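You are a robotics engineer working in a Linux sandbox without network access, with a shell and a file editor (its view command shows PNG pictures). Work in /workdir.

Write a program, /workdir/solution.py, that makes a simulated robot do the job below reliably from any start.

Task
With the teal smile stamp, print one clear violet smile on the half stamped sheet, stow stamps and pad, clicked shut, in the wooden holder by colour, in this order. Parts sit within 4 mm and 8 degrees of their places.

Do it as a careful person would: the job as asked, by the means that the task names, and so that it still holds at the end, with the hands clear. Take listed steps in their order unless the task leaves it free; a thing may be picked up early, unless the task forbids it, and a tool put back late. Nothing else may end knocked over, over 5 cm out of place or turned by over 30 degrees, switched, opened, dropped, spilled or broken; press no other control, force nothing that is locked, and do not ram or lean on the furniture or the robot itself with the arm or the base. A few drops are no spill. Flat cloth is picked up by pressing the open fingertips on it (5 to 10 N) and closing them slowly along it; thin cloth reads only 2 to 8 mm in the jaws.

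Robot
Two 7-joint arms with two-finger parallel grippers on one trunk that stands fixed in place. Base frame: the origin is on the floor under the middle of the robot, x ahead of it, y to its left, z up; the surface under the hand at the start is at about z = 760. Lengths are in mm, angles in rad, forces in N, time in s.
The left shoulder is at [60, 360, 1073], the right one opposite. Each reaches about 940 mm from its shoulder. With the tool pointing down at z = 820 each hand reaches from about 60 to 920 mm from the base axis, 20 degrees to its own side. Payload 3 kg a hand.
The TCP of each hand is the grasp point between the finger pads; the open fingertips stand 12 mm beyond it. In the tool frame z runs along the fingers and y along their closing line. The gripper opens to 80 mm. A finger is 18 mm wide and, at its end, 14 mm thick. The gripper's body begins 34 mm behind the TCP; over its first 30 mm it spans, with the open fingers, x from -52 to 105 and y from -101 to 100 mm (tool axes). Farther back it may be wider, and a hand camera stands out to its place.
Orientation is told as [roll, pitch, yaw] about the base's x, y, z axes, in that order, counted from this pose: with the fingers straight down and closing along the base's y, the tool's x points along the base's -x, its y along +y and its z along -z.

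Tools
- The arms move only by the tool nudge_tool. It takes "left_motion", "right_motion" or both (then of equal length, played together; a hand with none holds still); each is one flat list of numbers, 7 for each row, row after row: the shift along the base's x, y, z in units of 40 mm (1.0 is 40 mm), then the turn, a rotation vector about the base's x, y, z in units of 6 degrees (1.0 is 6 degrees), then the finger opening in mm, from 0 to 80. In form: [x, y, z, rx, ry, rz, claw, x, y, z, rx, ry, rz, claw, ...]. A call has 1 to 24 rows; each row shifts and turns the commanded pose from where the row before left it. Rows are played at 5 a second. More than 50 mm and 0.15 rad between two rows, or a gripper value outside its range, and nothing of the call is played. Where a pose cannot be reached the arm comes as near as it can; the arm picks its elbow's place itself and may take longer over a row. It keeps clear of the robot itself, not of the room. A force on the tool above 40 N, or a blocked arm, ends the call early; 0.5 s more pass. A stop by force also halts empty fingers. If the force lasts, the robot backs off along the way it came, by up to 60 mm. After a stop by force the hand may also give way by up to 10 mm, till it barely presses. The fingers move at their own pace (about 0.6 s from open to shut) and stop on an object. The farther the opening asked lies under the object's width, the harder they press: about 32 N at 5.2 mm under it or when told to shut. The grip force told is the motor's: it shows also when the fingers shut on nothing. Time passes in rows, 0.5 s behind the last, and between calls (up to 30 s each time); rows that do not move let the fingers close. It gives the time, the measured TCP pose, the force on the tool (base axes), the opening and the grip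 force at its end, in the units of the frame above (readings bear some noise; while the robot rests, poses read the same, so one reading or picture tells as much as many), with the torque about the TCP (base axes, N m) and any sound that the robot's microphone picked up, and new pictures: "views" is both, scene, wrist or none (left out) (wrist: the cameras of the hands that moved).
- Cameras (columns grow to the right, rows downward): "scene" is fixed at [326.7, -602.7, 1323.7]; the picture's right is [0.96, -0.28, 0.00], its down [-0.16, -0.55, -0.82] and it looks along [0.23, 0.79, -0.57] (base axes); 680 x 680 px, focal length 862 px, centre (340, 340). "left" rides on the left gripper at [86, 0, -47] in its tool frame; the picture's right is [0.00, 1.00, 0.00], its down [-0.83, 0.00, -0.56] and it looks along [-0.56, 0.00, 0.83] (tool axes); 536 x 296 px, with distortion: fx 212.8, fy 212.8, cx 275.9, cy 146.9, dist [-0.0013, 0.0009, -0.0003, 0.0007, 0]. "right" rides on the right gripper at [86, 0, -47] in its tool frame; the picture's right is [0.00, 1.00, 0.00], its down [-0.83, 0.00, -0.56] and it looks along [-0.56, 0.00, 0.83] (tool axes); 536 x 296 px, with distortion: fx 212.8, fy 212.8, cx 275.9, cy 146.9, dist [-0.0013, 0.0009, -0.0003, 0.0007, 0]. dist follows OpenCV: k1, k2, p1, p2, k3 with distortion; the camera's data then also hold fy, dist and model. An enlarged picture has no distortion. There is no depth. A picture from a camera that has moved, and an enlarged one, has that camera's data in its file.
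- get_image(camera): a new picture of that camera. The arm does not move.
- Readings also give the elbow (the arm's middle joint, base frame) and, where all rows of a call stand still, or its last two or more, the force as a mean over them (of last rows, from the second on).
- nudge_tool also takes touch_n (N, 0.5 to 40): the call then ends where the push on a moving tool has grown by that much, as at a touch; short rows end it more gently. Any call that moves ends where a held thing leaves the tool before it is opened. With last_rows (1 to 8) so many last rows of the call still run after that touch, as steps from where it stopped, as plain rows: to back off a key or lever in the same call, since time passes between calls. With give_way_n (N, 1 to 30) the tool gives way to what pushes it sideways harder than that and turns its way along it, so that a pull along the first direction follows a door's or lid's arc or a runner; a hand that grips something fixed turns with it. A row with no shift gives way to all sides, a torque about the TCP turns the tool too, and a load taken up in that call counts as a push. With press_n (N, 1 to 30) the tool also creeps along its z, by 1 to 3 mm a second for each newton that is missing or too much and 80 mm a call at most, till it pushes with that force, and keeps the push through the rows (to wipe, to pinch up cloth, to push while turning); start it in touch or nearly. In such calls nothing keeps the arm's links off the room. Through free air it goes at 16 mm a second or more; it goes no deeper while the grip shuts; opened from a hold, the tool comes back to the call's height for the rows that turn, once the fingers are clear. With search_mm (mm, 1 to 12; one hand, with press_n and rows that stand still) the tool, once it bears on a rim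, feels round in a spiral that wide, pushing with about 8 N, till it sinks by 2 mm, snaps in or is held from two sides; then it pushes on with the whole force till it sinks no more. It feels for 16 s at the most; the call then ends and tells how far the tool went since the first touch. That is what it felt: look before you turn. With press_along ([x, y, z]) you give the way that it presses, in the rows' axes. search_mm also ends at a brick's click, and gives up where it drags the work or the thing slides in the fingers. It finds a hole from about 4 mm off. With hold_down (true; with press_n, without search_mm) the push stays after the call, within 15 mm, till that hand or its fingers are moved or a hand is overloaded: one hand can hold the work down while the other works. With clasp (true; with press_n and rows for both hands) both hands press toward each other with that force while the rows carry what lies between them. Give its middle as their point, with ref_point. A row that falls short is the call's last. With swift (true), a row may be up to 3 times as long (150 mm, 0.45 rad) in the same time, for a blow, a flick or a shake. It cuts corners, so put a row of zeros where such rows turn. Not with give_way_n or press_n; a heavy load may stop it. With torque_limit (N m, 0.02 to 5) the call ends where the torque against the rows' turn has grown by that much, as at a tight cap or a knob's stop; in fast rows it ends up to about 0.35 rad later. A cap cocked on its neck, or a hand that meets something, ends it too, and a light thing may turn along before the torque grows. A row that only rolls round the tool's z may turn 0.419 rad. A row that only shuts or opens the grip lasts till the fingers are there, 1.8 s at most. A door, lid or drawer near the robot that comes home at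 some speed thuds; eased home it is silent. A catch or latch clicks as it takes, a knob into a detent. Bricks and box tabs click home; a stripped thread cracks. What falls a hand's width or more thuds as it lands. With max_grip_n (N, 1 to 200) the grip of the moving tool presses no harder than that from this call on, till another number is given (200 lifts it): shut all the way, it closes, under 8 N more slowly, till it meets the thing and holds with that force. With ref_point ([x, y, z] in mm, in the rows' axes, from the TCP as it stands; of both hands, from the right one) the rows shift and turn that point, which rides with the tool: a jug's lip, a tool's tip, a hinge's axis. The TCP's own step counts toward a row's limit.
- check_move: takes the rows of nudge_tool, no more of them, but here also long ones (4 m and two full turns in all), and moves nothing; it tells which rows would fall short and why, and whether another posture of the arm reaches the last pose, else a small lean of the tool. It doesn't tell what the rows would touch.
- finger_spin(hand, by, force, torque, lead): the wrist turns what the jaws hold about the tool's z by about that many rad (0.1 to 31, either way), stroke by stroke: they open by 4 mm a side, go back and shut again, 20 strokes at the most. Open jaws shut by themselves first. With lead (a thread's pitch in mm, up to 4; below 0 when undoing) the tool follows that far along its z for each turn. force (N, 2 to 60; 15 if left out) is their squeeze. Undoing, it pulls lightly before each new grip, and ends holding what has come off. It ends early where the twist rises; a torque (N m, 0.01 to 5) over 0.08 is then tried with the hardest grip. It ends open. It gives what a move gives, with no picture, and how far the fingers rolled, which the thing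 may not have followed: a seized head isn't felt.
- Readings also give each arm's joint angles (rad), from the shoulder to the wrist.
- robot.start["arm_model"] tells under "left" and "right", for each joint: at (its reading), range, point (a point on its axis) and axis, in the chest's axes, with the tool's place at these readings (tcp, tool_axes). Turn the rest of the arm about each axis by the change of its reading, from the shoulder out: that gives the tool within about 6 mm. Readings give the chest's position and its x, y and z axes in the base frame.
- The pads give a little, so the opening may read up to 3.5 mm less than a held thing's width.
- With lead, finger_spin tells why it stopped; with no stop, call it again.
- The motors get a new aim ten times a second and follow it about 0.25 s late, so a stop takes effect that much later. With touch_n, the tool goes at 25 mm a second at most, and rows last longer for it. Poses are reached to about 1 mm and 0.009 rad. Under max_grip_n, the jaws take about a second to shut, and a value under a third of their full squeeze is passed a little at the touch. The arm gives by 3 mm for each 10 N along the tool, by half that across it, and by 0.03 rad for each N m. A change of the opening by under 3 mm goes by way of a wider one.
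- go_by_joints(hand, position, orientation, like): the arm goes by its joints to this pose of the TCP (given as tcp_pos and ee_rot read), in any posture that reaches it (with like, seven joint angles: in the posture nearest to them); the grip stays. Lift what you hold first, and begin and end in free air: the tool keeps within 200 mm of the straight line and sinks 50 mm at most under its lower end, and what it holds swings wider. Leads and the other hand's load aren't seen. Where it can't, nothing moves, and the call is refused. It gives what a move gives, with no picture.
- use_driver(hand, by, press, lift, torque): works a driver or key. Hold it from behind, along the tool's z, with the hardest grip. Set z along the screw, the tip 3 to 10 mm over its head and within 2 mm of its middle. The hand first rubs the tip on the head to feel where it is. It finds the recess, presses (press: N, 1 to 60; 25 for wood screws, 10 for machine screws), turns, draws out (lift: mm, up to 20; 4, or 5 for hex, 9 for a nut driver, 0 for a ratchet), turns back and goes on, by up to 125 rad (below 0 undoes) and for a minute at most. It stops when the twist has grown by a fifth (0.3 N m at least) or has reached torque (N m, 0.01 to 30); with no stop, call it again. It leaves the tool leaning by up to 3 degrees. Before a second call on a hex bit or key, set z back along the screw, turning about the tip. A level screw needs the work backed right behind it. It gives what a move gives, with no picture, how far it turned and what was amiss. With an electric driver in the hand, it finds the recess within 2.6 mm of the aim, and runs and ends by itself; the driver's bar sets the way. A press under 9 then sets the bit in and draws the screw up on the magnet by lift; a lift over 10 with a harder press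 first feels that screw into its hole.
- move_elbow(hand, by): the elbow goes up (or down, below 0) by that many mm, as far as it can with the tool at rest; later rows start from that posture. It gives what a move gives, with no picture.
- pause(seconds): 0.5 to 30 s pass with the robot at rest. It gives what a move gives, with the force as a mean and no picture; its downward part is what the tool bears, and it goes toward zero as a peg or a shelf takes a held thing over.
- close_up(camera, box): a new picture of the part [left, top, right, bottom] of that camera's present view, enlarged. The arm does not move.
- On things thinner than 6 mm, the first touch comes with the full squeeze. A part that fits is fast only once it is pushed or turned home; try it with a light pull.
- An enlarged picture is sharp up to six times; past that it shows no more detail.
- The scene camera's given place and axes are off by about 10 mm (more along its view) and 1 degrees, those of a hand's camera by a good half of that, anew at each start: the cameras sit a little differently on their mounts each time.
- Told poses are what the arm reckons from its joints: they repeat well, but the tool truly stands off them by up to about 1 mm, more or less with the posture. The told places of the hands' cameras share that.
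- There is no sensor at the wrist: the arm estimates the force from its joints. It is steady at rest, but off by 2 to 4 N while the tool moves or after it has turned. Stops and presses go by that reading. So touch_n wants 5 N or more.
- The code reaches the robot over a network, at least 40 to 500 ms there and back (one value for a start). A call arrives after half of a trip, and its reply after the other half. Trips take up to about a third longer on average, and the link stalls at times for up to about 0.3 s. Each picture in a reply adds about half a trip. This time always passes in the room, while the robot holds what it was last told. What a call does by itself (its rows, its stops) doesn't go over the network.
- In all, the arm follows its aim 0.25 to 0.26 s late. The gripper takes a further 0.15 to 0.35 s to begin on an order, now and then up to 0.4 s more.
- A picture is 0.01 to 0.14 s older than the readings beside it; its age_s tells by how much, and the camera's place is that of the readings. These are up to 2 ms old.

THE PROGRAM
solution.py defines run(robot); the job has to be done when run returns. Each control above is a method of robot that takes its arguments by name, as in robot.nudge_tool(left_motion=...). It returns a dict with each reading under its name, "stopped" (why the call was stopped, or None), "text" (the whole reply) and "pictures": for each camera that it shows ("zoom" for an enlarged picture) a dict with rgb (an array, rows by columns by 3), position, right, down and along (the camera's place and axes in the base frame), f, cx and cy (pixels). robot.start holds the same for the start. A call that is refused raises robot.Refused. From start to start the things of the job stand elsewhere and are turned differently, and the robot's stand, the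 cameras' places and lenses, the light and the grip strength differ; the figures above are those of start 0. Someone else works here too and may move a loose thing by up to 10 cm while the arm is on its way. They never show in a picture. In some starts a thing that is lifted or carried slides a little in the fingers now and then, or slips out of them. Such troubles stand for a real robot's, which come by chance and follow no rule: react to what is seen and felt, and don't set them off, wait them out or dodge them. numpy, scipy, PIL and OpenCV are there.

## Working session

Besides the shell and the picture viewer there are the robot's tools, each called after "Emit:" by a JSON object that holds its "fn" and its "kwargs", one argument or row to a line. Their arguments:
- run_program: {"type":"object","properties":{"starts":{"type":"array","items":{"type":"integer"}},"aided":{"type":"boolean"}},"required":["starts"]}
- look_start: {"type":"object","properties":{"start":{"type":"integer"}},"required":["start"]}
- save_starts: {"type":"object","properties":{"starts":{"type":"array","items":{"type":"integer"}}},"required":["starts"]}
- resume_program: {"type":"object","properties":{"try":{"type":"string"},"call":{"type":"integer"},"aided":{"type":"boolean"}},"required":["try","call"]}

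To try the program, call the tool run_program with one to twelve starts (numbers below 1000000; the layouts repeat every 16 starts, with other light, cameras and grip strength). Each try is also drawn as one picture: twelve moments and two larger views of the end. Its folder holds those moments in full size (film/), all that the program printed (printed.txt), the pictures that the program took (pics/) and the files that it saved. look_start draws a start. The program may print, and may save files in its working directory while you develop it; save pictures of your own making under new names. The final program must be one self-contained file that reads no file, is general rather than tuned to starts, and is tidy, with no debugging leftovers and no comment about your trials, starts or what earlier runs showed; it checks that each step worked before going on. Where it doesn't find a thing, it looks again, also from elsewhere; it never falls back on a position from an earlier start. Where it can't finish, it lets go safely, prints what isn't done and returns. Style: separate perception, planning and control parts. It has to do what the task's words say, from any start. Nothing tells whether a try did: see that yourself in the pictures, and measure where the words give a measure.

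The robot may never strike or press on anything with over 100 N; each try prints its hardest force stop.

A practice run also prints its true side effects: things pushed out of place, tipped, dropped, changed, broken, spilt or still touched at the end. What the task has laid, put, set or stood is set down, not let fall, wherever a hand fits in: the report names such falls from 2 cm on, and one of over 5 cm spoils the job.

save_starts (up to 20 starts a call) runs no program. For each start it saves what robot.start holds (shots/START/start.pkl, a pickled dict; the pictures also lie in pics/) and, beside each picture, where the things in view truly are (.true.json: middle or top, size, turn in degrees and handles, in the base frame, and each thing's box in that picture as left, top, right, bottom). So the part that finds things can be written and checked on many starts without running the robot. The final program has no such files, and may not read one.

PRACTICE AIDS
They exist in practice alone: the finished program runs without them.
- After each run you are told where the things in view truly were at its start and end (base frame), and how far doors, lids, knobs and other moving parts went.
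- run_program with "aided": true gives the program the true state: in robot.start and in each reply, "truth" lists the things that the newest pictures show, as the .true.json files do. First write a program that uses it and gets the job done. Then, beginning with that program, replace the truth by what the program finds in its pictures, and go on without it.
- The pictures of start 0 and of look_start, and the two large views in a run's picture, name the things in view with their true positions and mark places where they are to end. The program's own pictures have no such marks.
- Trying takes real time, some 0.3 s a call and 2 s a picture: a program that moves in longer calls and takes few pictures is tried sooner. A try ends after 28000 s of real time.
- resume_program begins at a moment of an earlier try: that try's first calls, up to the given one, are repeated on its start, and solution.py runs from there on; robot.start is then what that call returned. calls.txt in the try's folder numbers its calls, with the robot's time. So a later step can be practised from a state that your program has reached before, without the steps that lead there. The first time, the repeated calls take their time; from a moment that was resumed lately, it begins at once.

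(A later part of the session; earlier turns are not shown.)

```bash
        self.grips, self.opening, self.widths = grips, opening, widths
        self.inked_on = None

    def pick_site(self, pose=None, opening=None):
        pose = pose or self.pose
        goals = [pose] if self.looks.symmetry or pose.tilt > 0.8 else turned(pose, 0)
        return Site(Thing(self.name, self.looks, pose), goals, 0, self.opening if opening is None else opening, False)


class Worker:
    """Looks for things, takes them and brings them to their sites, with one arm at a time."""

    # Places to look at, from the table's corner; then the camera's distance, and the tool's yaw in degrees.
    STATIONS = [(250, -350, 420, 180), (350, -240, 300, 120), (150, -200, 300, 90), (200, -520, 330, 180),
                (330, -330, 280, 30), (250, -150, 260, 150), (120, -350, 260, 0), (420, -300, 240, 180)]

    def __init__(self, robot, things):
        self.link = Link(robot)
        self.arms = {name: Arm(self.link, name) for name in ("left", "right")}
        self.room = Room(things)
        self.planner = Planner({name: arm.chain for name, arm in self.arms.items()},
                               {name: arm.mount for name, arm in self.arms.items()}, self.room)
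        self.arm = self.arms["left"]
        self.last_goal = self.arm.joints

    # ---- moving about

    def hand(self):
        return self.planner.hand(self.arm.name, self.arm.width, self.arm.load)

    def rise(self):
        """Lift the hand and its load to carrying height."""
        points = self.arm.pose(np.vstack(self.hand()[1:]))
        missing = TABLE_TOP + CARRY_HEIGHT - points[:, 2].min()
        while missing < 80 and self.room.table_gap(points + max(missing, 0) * UP).min() < 9:
            missing = max(missing, 0) + 6
        if missing > 5:
            self.arm.lift(missing + 4)

    def travel(self, joints, pose=None):
        self.rise()
        self.last_goal = joints
        route = self.planner.route(self.hand(), self.arm.joints, joints)
        if route is None:
            raise Trouble(f"there is no clear way for the {self.arm.name} arm")
        for stop in route[:-1]:
            self.arm.swing(stop)
        self.arm.swing(joints, pose)

    def rest(self):
        if self.arm.held:
            self.set_aside()
        self.travel(self.planner.rests[self.arm.name])

    def use(self, name):
        if name != self.arm.name:
            self.rest()
            self.arm = self.arms[name]

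    def view_from_above(self, spot, distance, first_yaw=np.pi):
        """Bring the camera over a spot. Tells whether the arm could do that."""
        yaws = first_yaw + np.radians([0, -20, 20, -45, 45, -70, 70, -100, 100, -140, 140, 180])
        if not self.arm.held and self.arm.opening < 70:
            self.rise()
            self.arm.open(80)
        for lean in np.radians([-28, -10, -45, 5]):
            found = self.planner.viewpoint(self.hand(), spot, yaws, lean, distance)
            if found:
                with suppress(Trouble):
                    self.travel(found[1], found[0])
                    return True
        return False

    # ---- looking

    def prepare(self):
        """Calibrate the hands' cameras and find the table's corner at the wall."""
        for arm in self.arms.values():
            if abs(arm.width - 80) > 1:
                arm.open(80)
            for _ in range(3):
                if arm.calibrate():
                    break
                arm.move(arm.aim.shifted([-40, 0, 0]))
            self.planner.mounts[arm.name] = arm.mount
        for look in range(3):
            if look:
                self.arm.move(self.arm.aim.shifted([-40, 0, 0]))
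                self.arm.move(Pose(self.arm.aim.p + [-55, 0, 0], self.arm.aim.R @ turn([0, np.radians(15), 0])))
            self.room.corner = find_corner(self.arm.picture())
            if self.room.corner is not None:
                return
        scene = self.link.call("get_image", camera="scene")["pictures"]["scene"]
        self.room.corner = find_corner(View(scene, camera_pose(scene)))
        if self.room.corner is None:
            raise Trouble("the table's corner at the wall is not to be seen")

    def in_the_way(self, eye, thing, pose):
        """The hulls of the other things that may cover some of this thing at this pose."""
        heights, distance = pose(thing.shape.hull)[:, 2], np.linalg.norm(pose.p - eye)
        for other in self.room.others(thing):
            hull = other.pose(other.shape.hull)
            if hull[:, 2].max() > heights.max() + (-3 if np.linalg.norm(other.pose.p - eye) < distance else 3):
                yield hull

    def examine(self, thing, guess):
        """Take a close-up of a place. Gives the thing's best pose there, how well it fits, and the close-up."""
        view = self.arm.close_up(guess(thing.shape.hull), 9 if guess.tilt < 0.8 else 20)
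        view = view.without(self.in_the_way(view.pose.p, thing, guess))
        return *recognise(view, thing.looks, guess, thing.lost_at is not None), view

    def confirm(self, thing):
        """Look closely at a thing where it is taken to be. Tells whether it is there, and takes note of its pose."""
        pose, score, _ = self.examine(thing, thing.pose)
        there = score > (PLAUSIBLE if np.linalg.norm(pose.p - thing.pose.p) < 3 else LIKELY)
        if there:
            thing.put(pose)
        return there

    def guesses(self, view, thing, finder):
        """The few most promising poses of a thing in a wide picture."""
        found = []
        for rest in thing.rests():
            poses = (pose for pose in finder(view, thing.looks, self.room.corner, rest)
                     if colour_match(view, thing.looks, pose) > 0.5 and self.room.can_rest(thing, pose))
            found += itertools.islice(poses, 4)
        return sorted(found, key=lambda pose: -promise(view, thing.looks, pose))[:3 + len(thing.rests()) // 2]

    def search(self, view, thing, thorough=True):
        """Look for a thing everywhere in a wide picture. Tells whether it was found."""
        ways = [(view, poses_by_colour)]
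        if thorough and not thing.looks.symmetry:
            hulls = [other.pose(other.shape.hull) for other in self.room.others(thing) if other.shape.height > 1]
            ways.append((view.without(hulls), poses_by_outline))
        best, highest = None, LIKELY
        for guess in (guess for part, finder in ways for guess in self.guesses(part, thing, finder)):
            pose, score, _ = self.examine(thing, guess)
            if score > highest and self.room.can_rest(thing, pose):
                best, highest = pose, score
            if highest >= SURE + 0.1 * (thing.lost_at is not None):
                break
        if best is not None:
            thing.put(best)
        return best is not None

    def missing(self):
        return [thing for thing in self.room.things if thing.pose is None and thing is not self.arm.held]

    def _stations(self):
        """Take the camera to one place after another: first where things were lost, at last with the other arm."""
        near = [(thing.lost_at, distance, self.arm.aim.yaw + yaw) for distance, yaw in ((210, np.pi), (300, np.pi / 2))
                for thing in self.missing() if thing.lost_at is not None]
        far = [(self.room.corner([x, y, 0]), distance, np.radians(yaw)) for x, y, distance, yaw in self.STATIONS]
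        yield from (station for station in near if self.view_from_above(*station))
        if self.arm.held:
            self.set_aside()
        yield from (station for station in far if self.view_from_above(*station))
        self.use("left" if self.arm.name == "right" else "right")
        yield from (station for station in near + far if self.view_from_above(*station))

    def survey(self):
        """Look over the table until all things are found."""
        if not self.missing():
            return
        for count, (_, distance, _) in enumerate(self._stations()):
            view = self.arm.picture()
            if distance > 400:
                self.room.corner = find_corner(view) or self.room.corner
            for thorough in (False, True):
                for thing in self.missing():
                    if thorough or count == 0:
                        self.search(view, thing, thorough)
            if not self.missing():
                return
        raise Trouble("not found: " + ", ".join(thing.name for thing in self.missing()))

    def still_there(self, target):
        """Look at the target and at what stands around it. Tells whether all is where the plan took it to be."""
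        same, view = True, self.arm.picture()
        if target is not None:
            before = target.pose
            if not self.confirm(target):
                target.lose(before.p)
                self.search(view, target)
            same = target.pose is not None and target.shape.displacement(before, target.pose) < 6
        for thing in self.room.others(target):
            in_view = view.shows(thing.pose(thing.looks.marks[0][1])).mean() > 0.7
            if in_view and colour_match(view, thing.looks, thing.pose) < 0.2:
                before = thing.pose
                self.search(view, thing, thorough=False)
                same &= np.linalg.norm(thing.pose.p - before.p) < 6
        return same

    def check_grip(self):
        """See how the held thing sits in the fingers. Tells whether it is still about as it was."""
        arm, shape, before = self.arm, self.arm.held.shape, self.arm.grip
        hull = arm.pose(arm.load)
        view = arm.close_up(np.vstack([hull, hull - 12 * UP]), 10, hide_load=False)
        view.pose = arm.mount
        seen = fit_in_hand(view, shape, before, -arm.pose.R[2], arm.grip_changed)
        arm.grip = seen or before
        if arm.sound_grip is not None:
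            twist, shift = turn_between(arm.sound_grip.R, arm.grip.R), arm.grip.p - arm.sound_grip.p
            if (seen is None and arm.grip_changed) or np.linalg.norm(twist) > 0.12 or np.linalg.norm(shift) > 9:
                arm.sound_grip = None
        arm.held_width = arm.width
        return arm.sound_grip is not None and shape.displacement(before, arm.grip) < 3

    # ---- handling

    def tool_for(self, site, grip):
        """The tool pose for that goal of the site which lies nearest to how the tool is turned now."""
        tools = [goal @ grip.inverse() for goal in site.goals]
        return min(tools, key=lambda tool: np.linalg.norm(turn_between(self.arm.aim.R, tool.R)))

    def come_over(self, tool, visit, height):
        """From the place of the look, go over the tool pose and sink to this height above it."""
        self.arm.move(tool.at_height(visit.hover.p[2]), rest=0)
        self.arm.move(tool.raised(height), 15)

    def approach(self, item, grips, opening, coming=()):
        """Hold a free hand close over an item that has just been looked at. Gives the grip and the tool's pose for it."""
        for attempt in range(6):
            if attempt > 1:
                self.planner.shun(self.last_goal)
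            self.survey()
            site, lying = item.pick_site(opening=opening), item.pose.tilt > 0.8
            choice = self.planner.choose_grip(item, lying_grips(item.shape) if lying else grips,
                                              [site] + [later() for later in coming if not lying], self.arm.name)
            if choice is None:
                raise Trouble(f"no hand can get at the {item.name}")
            name, grip, _ = choice
            self.use(name)
            self.rise()
            self.arm.open(opening)
            visit = self.planner.visit(name, item, grip, site)
            self.travel(visit.joints, visit.look)
            if self.still_there(item):
                tool = self.tool_for(item.pick_site(), grip)
                self.come_over(tool, visit, 30)
                view, marks = self.arm.picture(), item.pose(item.looks.marks[0][1])
                if view.shows(marks).mean() < 0.3 or colour_match(view, item.looks, item.pose) > 0.5:
                    return grip, tool
        raise Trouble(f"the {item.name} does not stay in its place")

    def pick(self, item, coming):
        """Take an item with a grip that suits the sites to come."""
        grip, tool = self.approach(item, item.grips, item.opening, coming)
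        arm, lying = self.arm, item.pose.tilt > 0.8
        arm.home_in(tool, (8, 4, 0))
        grip = arm.pose.inverse() @ tool @ Pose([0, tool.inverse()(arm.pose.p)[1], 0]) @ grip
        item.lose(item.pose.p)
        with suppress(Trouble):
            arm.grasp()
        if not item.widths[0] < arm.width < item.widths[1]:
            arm.open(item.opening)
            raise Trouble(f"the fingers did not close on the {item.name}")
        arm.held, arm.held_width, arm.grip, arm.sound_grip = item, arm.width, grip, None if lying else grip
        self.rise()

    def release(self, opening):
        """Let go of the held item where it stands, and rise."""
        arm, item = self.arm, self.arm.held
        pose = arm.pose @ arm.grip
        lowest = pose(item.shape.hull)[:, 2].min() - TABLE_TOP
        level = min((0, FELT_TOP, BOARD_TOP), key=lambda height: abs(lowest - height))
        item.put(Pose.flat(*pose.p[:2], TABLE_TOP + level, pose.yaw))
        arm.open(opening)
        self.rise()

    def _aside_visit(self, onward):
        """Where to set the held item down: if that can be, where a new grip reaches the onward site."""
        arm, item, first = self.arm, self.arm.held, None
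        spots = list(self.room.free_spots(item, np.array([arm.pose.p] + ([onward.goals[0].p] if onward else [])))[:60:3])
        if item.inked_on is not None and item.inked_on.pose is not None:
            spots.insert(0, item.inked_on.pose(FELT_MIDDLE))
        for spot in spots:
            site = aside_site(item, spot, item.opening, not item.looks.symmetry and arm.sound_grip is None)
            visit = self.planner.visit(arm.name, item, arm.grip, site)
            if visit is not None:
                first = first or (site, visit)
                there = item.pick_site(Pose.flat(*spot, site.goals[visit.goal].yaw))
                choice = onward and self.planner.choose_grip(item, item.grips, [there, onward], arm.name)
                if onward is None or (choice and choice[2] == 2):
                    return site, visit
        if first is None:
            raise Trouble(f"there is no place to set the {item.name} down")
        return first

    def set_aside(self, onward=None):
        """Stand the held item on a free place."""
        self.rise()
        for _ in range(4):
            self.check_grip()
            site, visit = self._aside_visit(onward)
            planned = self.arm.grip
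            self.travel(visit.joints, visit.look)
            self.check_grip()
            if self.still_there(None) and self.arm.held.shape.displacement(planned, self.arm.grip) < 4:
                break
        tool = Pose(site.goals[visit.goal].p - visit.hover.R @ self.arm.grip.p, visit.hover.R)
        self.come_over(tool, visit, 20)
        self.arm.touch_down(tool, 3)
        self.release(self.arm.held.opening)

    def bring(self, item, site, later=()):
        """Hold the item close over a site that has just been looked at. Gives the tool's pose for setting it there."""
        for attempt in range(8):
            if attempt > 2:
                self.planner.shun(self.last_goal)
            self.survey()
            if self.arm.held is not item:
                self.pick(item, [site, *later])
            arm = self.arm
            visit = arm.sound_grip and self.planner.visit(arm.name, item, arm.grip, site())
            if visit is None:
                self.set_aside(arm.sound_grip and site())
                continue
            self.travel(visit.joints, visit.look)
            if self.check_grip() and self.still_there(site().target):
                self.come_over(self.tool_for(site(), arm.grip), visit, 24)
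                if self.check_grip():
                    return self.tool_for(site(), arm.grip), visit
        raise Trouble(f"the {item.name} or its place keeps shifting")

    def recover(self, regrip):
        """Get clear after a trouble, so that the next attempt can go another way."""
        self.planner.shun(self.last_goal)
        with suppress(Trouble):
            self.rise()
            if regrip and self.arm.held:
                self.set_aside()

    def withdraw(self):
        """Set down what is held, if need be right under the hand, and take the arm away."""
        for attempt in range(4):
            try:
                if attempt > 1 and self.arm.held:
                    height = self.arm.pose(self.arm.load)[:, 2].min() - TABLE_TOP
                    self.arm.move(self.arm.aim.raised(-height - 3), 4, touch_n=6)
                    self.release(self.arm.held.opening)
                return self.rest()
            except Trouble as trouble:
                print(f"taking the hands away: {trouble}")
E
cat > src/60_job.py <<'E'


# ======================================================================================
# The job
# ======================================================================================


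class Kit:
    """Two parts that click together, and the place in the holder where the whole belongs."""

    def __init__(self, name, top, bottom, whole, seat, holder, home, force, opening):
        self.name, self.top, self.bottom, self.whole = name, top, bottom, whole
        self.seat, self.holder, self.home, self.force, self.opening = seat, holder, home, force, opening

    def seat_site(self):
        symmetry = self.top.looks.symmetry
        goals = turned(self.bottom.pose @ self.seat, symmetry)
        return Site(self.bottom, goals, np.array([0, 4]) if symmetry else 0, self.opening - 9, True)

    def home_site(self, part=Pose()):
        goals = [goal @ part for goal in turned(self.holder.pose @ self.home, self.whole.looks.symmetry)]
        return Site(self.holder, goals, 0, self.opening, True)

    @property
    def sites_of_top(self):
        return [self.seat_site, partial(self.home_site, self.seat)]


def stamp_kit(colour, holder):
    stamp, shut = (Item(f"{colour} stamp", stamp_looks(colour, shape), stamp_grips(), 36, (11, 24))
                   for shape in (STAMP, SHUT_STAMP))
    cover = Thing(f"{colour} cover", cover_looks(colour))
    return Kit(f"{colour} stamp", stamp, cover, shut, Pose(COVER_FLOOR * UP), holder, RINGS[colour], 11, 30)


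def pad_kit(holder):
    lid = Item("lid", LID_LOOKS, lid_grips(), 72, (55, 62))
    shut = Item("pad", SHUT_PAD_LOOKS, lid_grips(LID_SEAT), 72, (55, 62))
    return Kit("pad", lid, Thing("pad", PAD_LOOKS), shut, LID_SEAT, holder, FRAME, 15, 68)


class Job:
    """The steps of the job in their order. A step that finds an earlier one undone strikes it from the done ones."""

    ATTEMPTS = 7
    FIND, INK, PRESS, CHECK = "find a blank place", "ink the teal stamp", "print the smile", "check the print"
    CLEAR_PRINT = (0.12, 0.62)

    def __init__(self, robot):
        self.holder, self.sheet = Thing("holder", HOLDER_LOOKS), Thing("sheet", SHEET_LOOKS)
        self.kits = [stamp_kit(colour, self.holder) for colour in COLOURS] + [pad_kit(self.holder)]
        self.stamp, self.pad = self.kits[0].top, self.kits[-1].bottom
        self.things = [self.holder, self.pad, *(kit.top for kit in self.kits[::-1]),
                       *(kit.bottom for kit in self.kits[:-1]), self.sheet]
        self.worker = Worker(robot, self.things)
        self.spots, self.mark, self.smears, self.misses = NOTHING, None, 0, 0
        self.steps = {self.FIND: self.find_blank_place, self.INK: self.ink, self.PRESS: self.press,
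                      self.CHECK: self.check_print}
        for kit in self.kits:
            self.steps[f"shut the {kit.name}"] = partial(self.shut, kit)
            self.steps[f"stow the {kit.name}"] = partial(self.stow, kit)
        self.steps["check the holder"] = self.check_holder
        self.done = set()

    # ---- the print

    def ink_site(self):
        return Site(self.pad, turned(Pose(self.pad.pose(FELT_MIDDLE)), 0), 0, 20, True)

    def print_site(self):
        free = self.worker.room.table_gap(self.spots[:, None] + circle(16, 5), self.stamp).min(1) > 4
        return Site(None, turned(Pose(self.spots[free.argmax()]), 0), 0, self.stamp.opening, True)

    def find_blank_place(self):
        worker = self.worker
        if worker.room.corner is None:
            worker.prepare()
        worker.use("right")
        worker.survey()
        for yaw in (None, np.pi, np.pi / 2, 0):
            if yaw is None or worker.view_from_above(self.sheet.pose.p, 330, yaw):
                pose, score, view = worker.examine(self.sheet, self.sheet.pose)
                if score > LIKELY and view.shows(pose(SHEET_LOOKS.marks[0][1])).mean() > 0.8:
                    self.spots = pose(blank_spots(view, pose))
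                    if len(self.spots):
                        return
        self.sheet.lose(self.sheet.pose.p)
        raise Trouble("the sheet shows no blank place")

    def ink(self):
        tool, _ = self.worker.bring(self.stamp, self.ink_site, [self.print_site])
        arm = self.worker.arm
        self.stamp.inked_on = self.pad
        arm.home_in(tool.raised(4), (7, 3, 0))
        above = arm.touch_down(tool, 5)
        if abs(above) > 3.5:
            raise Trouble("the stamp did not meet the pad at its height")
        above = arm.press(11, rows=8).p[2] - tool.p[2] - 0.6
        arm.grip = arm.grip.shifted(-above * arm.pose.R[2])
        self.worker.rise()

    def press(self):
        """Stand the stamp on the sheet and push on its top: standing free, it sits flat and does not drag the paper."""
        worker, stamp = self.worker, self.stamp
        tool, _ = worker.bring(stamp, self.print_site)
        worker.arm.home_in(tool.raised(2), (10, 6, 3, 0))
        worker.release(stamp.opening)
        _, tool = worker.approach(stamp, pushing_grips(), 0)
        arm, hull = worker.arm, stamp.pose(stamp.shape.hull)
        if stamp.pose.tilt > 0.1:
            raise Trouble("the stamp did not stay upright")
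        if not is_blank(arm.close_up(stamp.pose.p[None], 24).without([hull]), stamp.pose.p):
            self.done.discard(self.FIND)
            raise Trouble("the stamp does not stand on blank paper")
        arm.home_in(tool.raised(2.5), (12, 8, 5, 2.5, 0))
        self.mark = Thing("print", cover_looks("violet"), stamp.pose)
        self.done.add(self.PRESS)
        arm.dab(tool.p[2], 9 + 3 * self.misses)

    def look_at_print(self):
        """With the stamp lifted off it: the share of the print's place that is inked."""
        worker, spot = self.worker, self.mark.pose.p
        for _ in range(3):
            share = inked_share(worker.arm.close_up(spot[None], 34), spot)
            if share is not None:
                return share
            visit = worker.planner.visit(worker.arm.name, self.stamp, worker.arm.grip,
                                         Site(self.mark, turned(self.mark.pose, 0), 0, 20, True))
            if visit is not None:
                worker.travel(visit.joints, visit.look)
                worker.planner.shun(visit.joints)
        raise Trouble("the print is not to be seen")

    def check_print(self):
        worker = self.worker
        if worker.arm.held is not self.stamp:
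            worker.pick(self.stamp, self.kits[0].sites_of_top)
        share = self.look_at_print()
        if share < self.CLEAR_PRINT[0]:
            worker.arm.wiggle()
            share = self.look_at_print()
        if share < self.CLEAR_PRINT[0]:
            self.misses += 1
            self.done -= {self.INK, self.PRESS}
            raise Trouble("the stamp left no print")
        if share > self.CLEAR_PRINT[1]:
            self.smears += 1
            if self.smears == 1:
                self.done -= {self.FIND, self.INK, self.PRESS}
                raise Trouble("the print is smeared")
            print("not done: a clear print; the second one is smeared too")

    # ---- shutting and stowing

    def shut(self, kit):
        """Press the top part home on the bottom one, and make sure that this comes up with it."""
        worker = self.worker
        tool, visit = worker.bring(kit.top, kit.seat_site, kit.sites_of_top[1:])
        arm, link = worker.arm, worker.link
        arm.home_in(tool.raised(8))
        link.sounds.clear()
        arm.touch_down(tool, 1.0)
        above = arm.press(8).p[2] - tool.p[2]
        if above < 1.8:
            above = arm.press(kit.force).p[2] - tool.p[2]
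        if not link.heard("snap", "click"):
            raise Trouble(f"the {kit.name} did not click shut; it stopped {above:.1f} mm over its seat")
        whole = kit.bottom.pose if kit.whole.looks.symmetry else tool @ arm.grip @ kit.seat.inverse()
        self.join(kit, tool.inverse() @ whole)
        arm.lift(visit.hover.p[2] - tool.p[2])
        arm.move(visit.look)
        if worker.confirm(kit.bottom):
            self.part(kit)
            raise Trouble(f"the {kit.bottom.name} stayed on the table")

    def join(self, kit, grip):
        """Take note that the held top part and the bottom one are now one thing."""
        arm = self.worker.arm
        self.things[:] = [thing for thing in self.things if thing not in (kit.top, kit.bottom)] + [kit.whole]
        arm.held, arm.grip, arm.sound_grip = kit.whole, grip, grip
        self.done.add(f"shut the {kit.name}")

    def part(self, kit):
        """Take note that the two parts have come apart."""
        arm = self.worker.arm
        self.things[:] = [thing for thing in self.things if thing is not kit.whole] + [kit.top, kit.bottom]
        for thing in (kit.top, kit.bottom):
            thing.lose(arm.pose.p)
        if arm.held is kit.whole:
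            arm.held, arm.grip, arm.sound_grip = kit.top, arm.grip @ kit.seat, arm.grip @ kit.seat
        self.done.discard(f"shut the {kit.name}")

    def check_shut(self, kit):
        if self.worker.link.heard("pop"):
            self.part(kit)
            raise Trouble(f"the {kit.name} popped open")

    def stow(self, kit):
        worker, item = self.worker, kit.whole
        self.check_shut(kit)
        tool, visit = worker.bring(item, kit.home_site)
        self.check_shut(kit)
        arm = worker.arm
        arm.home_in(tool.raised(11))
        if arm.touch_down(tool, 3) > 2.5 and arm.press(6).p[2] - tool.p[2] > 2.5:
            raise Trouble(f"the {kit.name} did not go down into its place")
        worker.release(kit.opening)
        arm.move(visit.look.at_height(max(visit.look.p[2], arm.aim.p[2])))
        self.check_shut(kit)
        self.check_home(kit)

    def check_home(self, kit):
        """Make sure by sight that a kit sits in its place in the holder."""
        worker, item = self.worker, kit.whole
        self.holder.riders.pop(item, None)
        expected, home = item.pose, self.holder.pose(kit.home.p)
        if not worker.confirm(item):
            view = worker.arm.picture()
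            item.lose(expected.p)
            if not worker.search(view, item, thorough=False) and colour_match(view, item.looks, expected) > 0.5:
                item.put(expected)
        if item.pose is None or np.linalg.norm(item.pose.p - home) > 4.5:
            self.done.discard(f"stow the {kit.name}")
            raise Trouble(f"the {kit.name} is not in its place")
        self.holder.riders[item] = self.holder.pose.inverse() @ Pose(home, item.pose.R)

    def check_holder(self):
        self.worker.view_from_above(self.holder.pose.p, 250, self.worker.arm.aim.yaw + np.pi)
        self.worker.confirm(self.holder)
        for kit in self.kits:
            self.check_home(kit)

    # ---- the whole

    def open_steps(self):
        return [name for name in self.steps if name not in self.done]

    def work(self):
        """Do the first open step again and again, until none is left or one has failed too often."""
        failures = Counter()
        while self.open_steps() and max(failures.values(), default=0) < self.ATTEMPTS:
            name = self.open_steps()[0]
            try:
                self.steps[name]()
                self.done.add(name)
                print("done:", name)
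            except Trouble as trouble:
                print(f"{name}: {trouble}")
                failures[name] += 1
                self.worker.recover(regrip=failures[name] % 2 == 0)


def run(robot):
    job = Job(robot)
    try:
        job.work()
    finally:
        if job.worker.room.corner is not None:
            job.worker.withdraw()
        if job.open_steps():
            print("not done:", ", ".join(job.open_steps()))
E
python3 - <<'E'
s=open('/workdir/ex/dbg.py').read()
a=s.index("_hook(None,'fit_shape'"); b=s.index("_hook(Arm,'picture'")
s=s[:a]+'''def _ex(r,s,thing,guess,*a,**k):
    p,sc,v=r; _keep(('' if sc>.5 else 'NO ')+thing.name,v,thing.name,p,thing.shape); _F[-1].update(guess=(guess.p,guess.R))
    print('   #%d'%(len(_F)-1),'see' if sc>.5 else 'NOT',thing.name,*_sh(p),'d %.1f sc %.2f col %.2f'%(np.linalg.norm(p.p-guess.p),sc,colour_match(v,thing.looks,p)),_tr(thing.name))
_hook(Worker,'examine',_ex)
_hook(None,'is_blank',lambda r,v,spot: (_keep('blank',v),print('   blank',r)))
_hook(Worker,'_aside_visit',lambda r,s,o: print('aside',s.arm.held.name,*_sh(r[0].goals[r[1].goal])))
_hook(Worker,'release',lambda r,s,o: print('   released'))
'''+s[b:]
s=s.replace("print('   press',f,np.round(s.pose.p,1).tolist(),s.reading('ft_force').tolist(),","print('   press',f,np.round(r.p,1).tolist(),")
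a=s.index("_cg=Worker.check_grip"); b=s.index("_run=run")
s=s[:a]+'''def _ih(r,v,shape,g,down,doubt):
    n=r or g; _keep('held',v,'held',n,shape); _F[-1].update(before=(g.p,g.R),down=down)
    if r is not g or doubt: print('SLID #%d'%(len(_F)-1),doubt,r and (np.round(n.p-g.p,1).tolist(),np.round(np.degrees(turn_between(g.R,n.R))).tolist()))
_hook(None,'fit_in_hand',_ih)
'''+s[b:]
s=s.replace("def print(*a): _O.append(f\"{_S['t']:.0f} \"+' '.join(str(x) for x in a))","def print(*a): _O.append(f\"{_S['t']:.0f} \"+' '.join(str(x) for x in a).replace('-0.0,','0,').replace('.0,',',').replace('.0]',']').replace(', ',','))")
s=s.replace("print('   inked',r,np.round(spot))","print('inked',r and round(float(r),2))")
open('/workdir/ex/dbg.py','w').write(s)
E
./mk.sh ex/dbg.py; cat t7.py | head -30
```

```text
from t4 import *
def world(s):
    d=start(s); T=truths(s); T['sheet']['yaw']=7
    th={k:Thing(k,LK[k]) for k in LK}
    for k in th: th[k].pose=tpose(T,k)
    room=Room(list(th.values())); room.corner=Pose(th['sheet'].pose.p+[-180,587,0])
    ch={h:Chain(d['arm_model'][h],Pose(d['chest position'])) for h in('left','right')}
    P=Planner(ch,{h:tool(d,h).inverse()@camera_pose(d['pictures'][h]) for h in ch},room)
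    return d,th,P
def lean(grip): return int(round(np.degrees(np.arcsin(grip.inverse().R[0,2])))),int(grip.inverse().p[0])
if __name__=='__main__':
  for s in map(int,sys.argv[1:]):
    d,th,P=world(s); t0=time.time(); H=th['hold']; busy='right'; out=[]; Q=dict(P.rests)
    def do(t,grips,sites):
        r=P.choose_grip(t,grips,sites,busy)
        if r is None: out.append(f'{t.name} NONE'); return
        arm,g,n=r; V=[P.visit(arm,t,g,x) for x in sites[:n]]; ro=''; keep=t.pose
        for v,x in zip(V,sites):
            if x.loaded: t.pose=None
            R=P.route(P.hand(arm,x.opening,g(t.shape.hull) if x.loaded else NOTHING),Q[arm],v.joints); ro+='X' if R is None else str(len(R)); Q[arm]=P.chains[arm].follow(v.joints[None],v.hover.p[None],v.hover.R[None],6)[0][0]
        out.append(f"{t.name} {arm[0]}{lean(g)} {'' if n==len(sites) else 'RELAY'}{[round(float(v.cost),1) for v in V]} {ro}".replace(', ',','))
    for c,k in zip(COLOURS,'TPC'):
        t=th[k+'s']; S=[Site(t,turned(t.pose,0),0,36,False)]
        if k=='T': S+=[Site(th['pad'],turned(th['pad'].pose.raised(11.4),0),0,18,True),Site(None,turned(th['sheet'].pose@Pose([-100,0,0]),0),0,18,True)]
        S+=[Site(th[k+'c'],turned(th[k+'c'].pose.raised(2),0),0,18,True),Site(H,turned(H.pose@RINGS[c].raised(2),0),0,30,True)]
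        do(t,stamp_grips(),S); t.pose=H.pose@RINGS[c]; t.looks=stamp_looks(c,True); th[k+'c'].pose=None
    t=th['lid']; do(t,lid_grips(),[Site(t,turned(t.pose,np.pi),0,72,False),Site(th['pad'],turned(th['pad'].pose@LID_SEAT,np.pi),0,59,True),Site(H,[f@LID_SEAT for f in turned(H.pose@FRAME,np.pi)],0,68,True)])
    print(s,' | '.join(out),round(time.time()-t0))
```

```bash
cd /workdir && ls && wc -l src/*.py && cat src/40_control.py
```

```text
armt.py
ba.pkl
ba.py
base_x.py
dabs.npy
dims.py
ex
fcal.py
held.pkl
kin_t.py
lay.py
lib.py
mi.py
mk.sh
mont.py
mz.py
o1
o2
ortho.py
out.txt
pics
runs
sc.py
shots
sm.py
solution.py
src
src_old
start0
t1.py
t10.py
t11.py
t12.py
t13.py
t14.py
t15.py
t16.py
t17.py
t18.py
t19.py
t2.py
t20.py
t3.py
t4.py
t5.py
t6.py
t7.py
t8.py
t9.py
v
  101 src/00_head.py
  144 src/10_solids.py
   75 src/15_parts.py
  221 src/20_view.py
  233 src/25_things.py
   93 src/30_chain.py
  296 src/35_plan.py
  204 src/40_control.py
  356 src/50_skills.py
  261 src/60_job.py
 1984 total


# ======================================================================================
# Control
# ======================================================================================


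class Trouble(Exception):
    """A step did not work out."""


class Link:
    """Passes calls to the robot and keeps its newest readings and what it heard."""

    def __init__(self, robot):
        self.robot, self.readings, self.sounds = robot, robot.start, []

    def call(self, control, **arguments):
        try:
            reply = getattr(self.robot, control)(**arguments)
        except self.robot.Refused as refusal:
            raise Trouble(f"the robot refused {control}: {refusal}") from refusal
        if "left_tcp_pos" in reply:
            self.readings = reply
        if reply.get("heard"):
            self.sounds.append(str(reply["heard"]))
        return reply

    def heard(self, *words):
        return any(word in sound for word in words for sound in self.sounds)


class Arm:
    """One arm with its gripper and camera, and what it holds."""

    ROWS = 24
    GIVE_PER_NEWTON = 0.45

    def __init__(self, link, name):
        start = link.readings
        self.link, self.name = link, name
        self.chain = Chain(start["arm_model"][name], Pose(start["chest position"], np.array(start["chest axes"]).T))
        self.lens = start["pictures"][name]
        self.mount = self.pose.inverse() @ camera_pose(self.lens)
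        self.aim, self.opening = self.pose, 80.0
        self.held, self.grip, self.sound_grip, self.held_width = None, None, None, 0.0

    def reading(self, what):
        return np.array(self.link.readings[f"{self.name}_{what}"], float)

    @property
    def pose(self):
        return Pose(self.reading("tcp_pos"), Rotation.from_euler("xyz", self.reading("ee_rot")).as_matrix() @ FINGERS_DOWN)

    @property
    def joints(self):
        return self.reading("joint angles")

    @property
    def width(self):
        return float(self.reading("width"))

    @property
    def load(self):
        return self.grip(self.held.shape.hull) if self.held else NOTHING

    def _masked(self, picture, hide_load):
        view = View(picture, self.pose @ self.mount)
        for points in np.split(finger_points(self.width), 2) + ([self.load] if self.held and hide_load else []):
            view.hide(self.pose(points))
        return view

    def picture(self):
        return self._masked(self.link.call("get_image", camera=self.name)["pictures"][self.name], True)

    def _enlarge(self, tool_points):
        size = np.array(self.lens["rgb"].shape[1::-1])
        local = self.mount.inverse()(tool_points)
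        pixels = np.clip(local[:, :2] / np.maximum(local[:, 2:], 1) * self.lens["f"] + [self.lens["cx"], self.lens["cy"]], 0, size)
        half = size * max(*np.ptp(pixels, axis=0) / size, 1 / 6) / 2
        middle = np.clip((pixels.min(0) + pixels.max(0)) / 2, half, size - half)
        box = [int(value) for value in np.r_[middle - half, middle + half]]
        return self.link.call("close_up", camera=self.name, box=box)["pictures"]["zoom"]

    def close_up(self, points, margin, hide_load=True):
        around = (points[:, None] + grid(both_ways(margin), both_ways(margin), [0])).reshape(-1, 3)
        return self._masked(self._enlarge(self.pose.inverse()(around)), hide_load)

    def calibrate(self):
        """Find the camera's true place from the open fingers. Tells whether that worked."""
        pictures = [self._enlarge(grid(both_ways(20), [32 * side, 72 * side], [0])) for side in (-1, 1)]
        mount, support = find_mount(pictures, self.mount, self.width)
        if support > 0.8:
            self.mount = mount
        return support > 0.8

    def _after_move(self, reply, may_touch):
        """Check how a move ended. Tells whether it ended in a touch."""
        short = any("out of reach" in key for key in reply)
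        if reply["stopped"] or short:
            self.link.call("pause", seconds=0.6)
            self.aim = self.pose
        if self.held and self.width < 0.5 * self.held_width:
            thing, self.held = self.held, None
            thing.lose((self.pose @ self.grip).p)
            with suppress(Trouble):
                self.open(12)
            raise Trouble(f"the {thing.name} slipped out of the fingers")
        if short:
            raise Trouble(f"the {self.name} arm fell short of its aim")
        if reply["stopped"] and not may_touch:
            raise Trouble(f"the {self.name} arm was stopped: {reply['stopped']}")
        return bool(reply["stopped"])

    def _play(self, poses, **options):
        """Aim at one pose in each row. Tells whether that ended in a touch."""
        for first in range(0, len(poses), self.ROWS):
            motion = []
            for pose in poses[first:first + self.ROWS]:
                motion += [*(pose.p - self.aim.p) / 40, *np.degrees(turn_between(self.aim.R, pose.R)) / 6, self.opening]
                self.aim = pose
            reply = self.link.call("nudge_tool", **{f"{self.name}_motion": [float(value) for value in motion]}, **options)
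            if self._after_move(reply, "touch_n" in options):
                return True
        return False

    def move(self, goal, step=30.0, rest=1, **options):
        """Move on a straight line, step mm in each row, then stand for some rows. Tells whether it ended in a touch."""
        shift, twist = goal.p - self.aim.p, turn_between(self.aim.R, goal.R)
        count = int(np.ceil(max(np.linalg.norm(shift) / step, np.linalg.norm(twist) / 0.1) - 1e-6))
        poses = [Pose(self.aim.p + part * shift, turn(part * twist) @ self.aim.R) for part in np.linspace(0, 1, count + 1)]
        return self._play(poses[1:] + [goal] * rest, **options)

    def swing(self, joints, pose=None):
        """Move on a straight line of the joints, in parts short enough to keep the tool near its own line."""
        start = self.joints
        parts = max(1, int(np.ceil((np.abs(joints - start) / ([1.0] * 6 + [2.0])).max())))
        for part in range(1, parts + 1):
            q = start + (joints - start) * part / parts
            posture = self.chain.forward(q[None])
            goal = pose if pose is not None and part == parts else Pose(posture.p[0], posture.R[0])
            angles = Rotation.from_matrix(goal.R @ FINGERS_DOWN).as_euler("xyz")
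            reply = self.link.call("go_by_joints", hand=self.name, position=goal.p.tolist(),
                                   orientation=angles.tolist(), like=q.tolist())
            self.aim = goal
            self._after_move(reply, False)

    def home_in(self, goal, heights=(9, 6, 3, 0)):
        """Come down to a pose in free air in steps, each of which makes up for the miss of the one before."""
        shift, twist = np.zeros(3), np.zeros(3)
        for height in heights:
            if self.move(Pose(goal.p + height * UP + shift, turn(twist) @ goal.R), 5, touch_n=12):
                raise Trouble(f"the {self.name} hand met something on its way down")
            if self.grip_changed:
                raise Trouble(f"the {self.held.name} slid in the fingers")
            shift += 0.6 * np.clip(goal.p + height * UP - self.pose.p, -3, 3)
            twist += 0.6 * turn_between(self.pose.R, goal.R)

    def touch_down(self, goal, beyond):
        """Sink to a pose, and a little beyond, until something is felt. Gives the height left above the pose."""
        sideways = 0.5 * (goal.p - self.pose.p) * [1, 1, 0]
        self.move(self.aim.shifted(sideways).raised(goal.p[2] - self.pose.p[2] - beyond), 1, touch_n=6)
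        return self.pose.p[2] - goal.p[2]

    @property
    def _outward(self):
        """A pressing tool creeps this way, away from its shoulder, by a third of what the arm gives."""
        return unit((self.aim.p - self.chain.shoulder) * [1, 1, 0])

    def press(self, force, rows=6):
        """From a touch, press down and ease off again. Gives the tool's pose under the force."""
        way = unit(-UP - self._outward / 3)
        self.move(self.aim, rest=rows, press_n=force, press_along=way.tolist())
        pressed = self.pose
        self.aim = Pose(pressed.p + self.GIVE_PER_NEWTON * force * way, self.aim.R)
        self.move(Pose(pressed.p, self.aim.R), 3, rest=0)
        return pressed

    def dab(self, level, force):
        """From just above a level, give one short and straight push of about this force, and rise again."""
        touching = self.aim.raised(level - self.pose.p[2])
        way, tip = -UP - self._outward / 3, 0.001 * np.cross(UP, self._outward)
        depths = self.GIVE_PER_NEWTON * force * np.array([0, 0.5, 1, 1, 1, 0.4, -0.3])
        self._play([Pose(touching.p + depth * way, turn(depth * tip) @ touching.R) for depth in depths]
                   + [touching.raised(12)])

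    def lift(self, height):
        """Rise straight up, gently at first, and take the aim anew in free air."""
        self.move(self.aim.raised(12), 4, rest=2)
        self.aim = self.pose
        if height > 12:
            self.move(self.aim.raised(height - 12), 20, rest=0)

    def wiggle(self):
        self._play([Pose(self.aim.p, turn(yaw * UP) @ self.aim.R) for yaw in 0.13 * np.array([1, 2, 1, 0, -1, -2, -1, 0] * 2)])

    def open(self, opening):
        self.held, self.opening = None, float(opening)
        self.move(self.aim, rest=3)

    def grasp(self):
        """Shut the fingers and take what they hold just off its support."""
        self.opening = 0.0
        self._play([self.aim.raised(height) for height in (0, 0, 0, 3, 3)])
```

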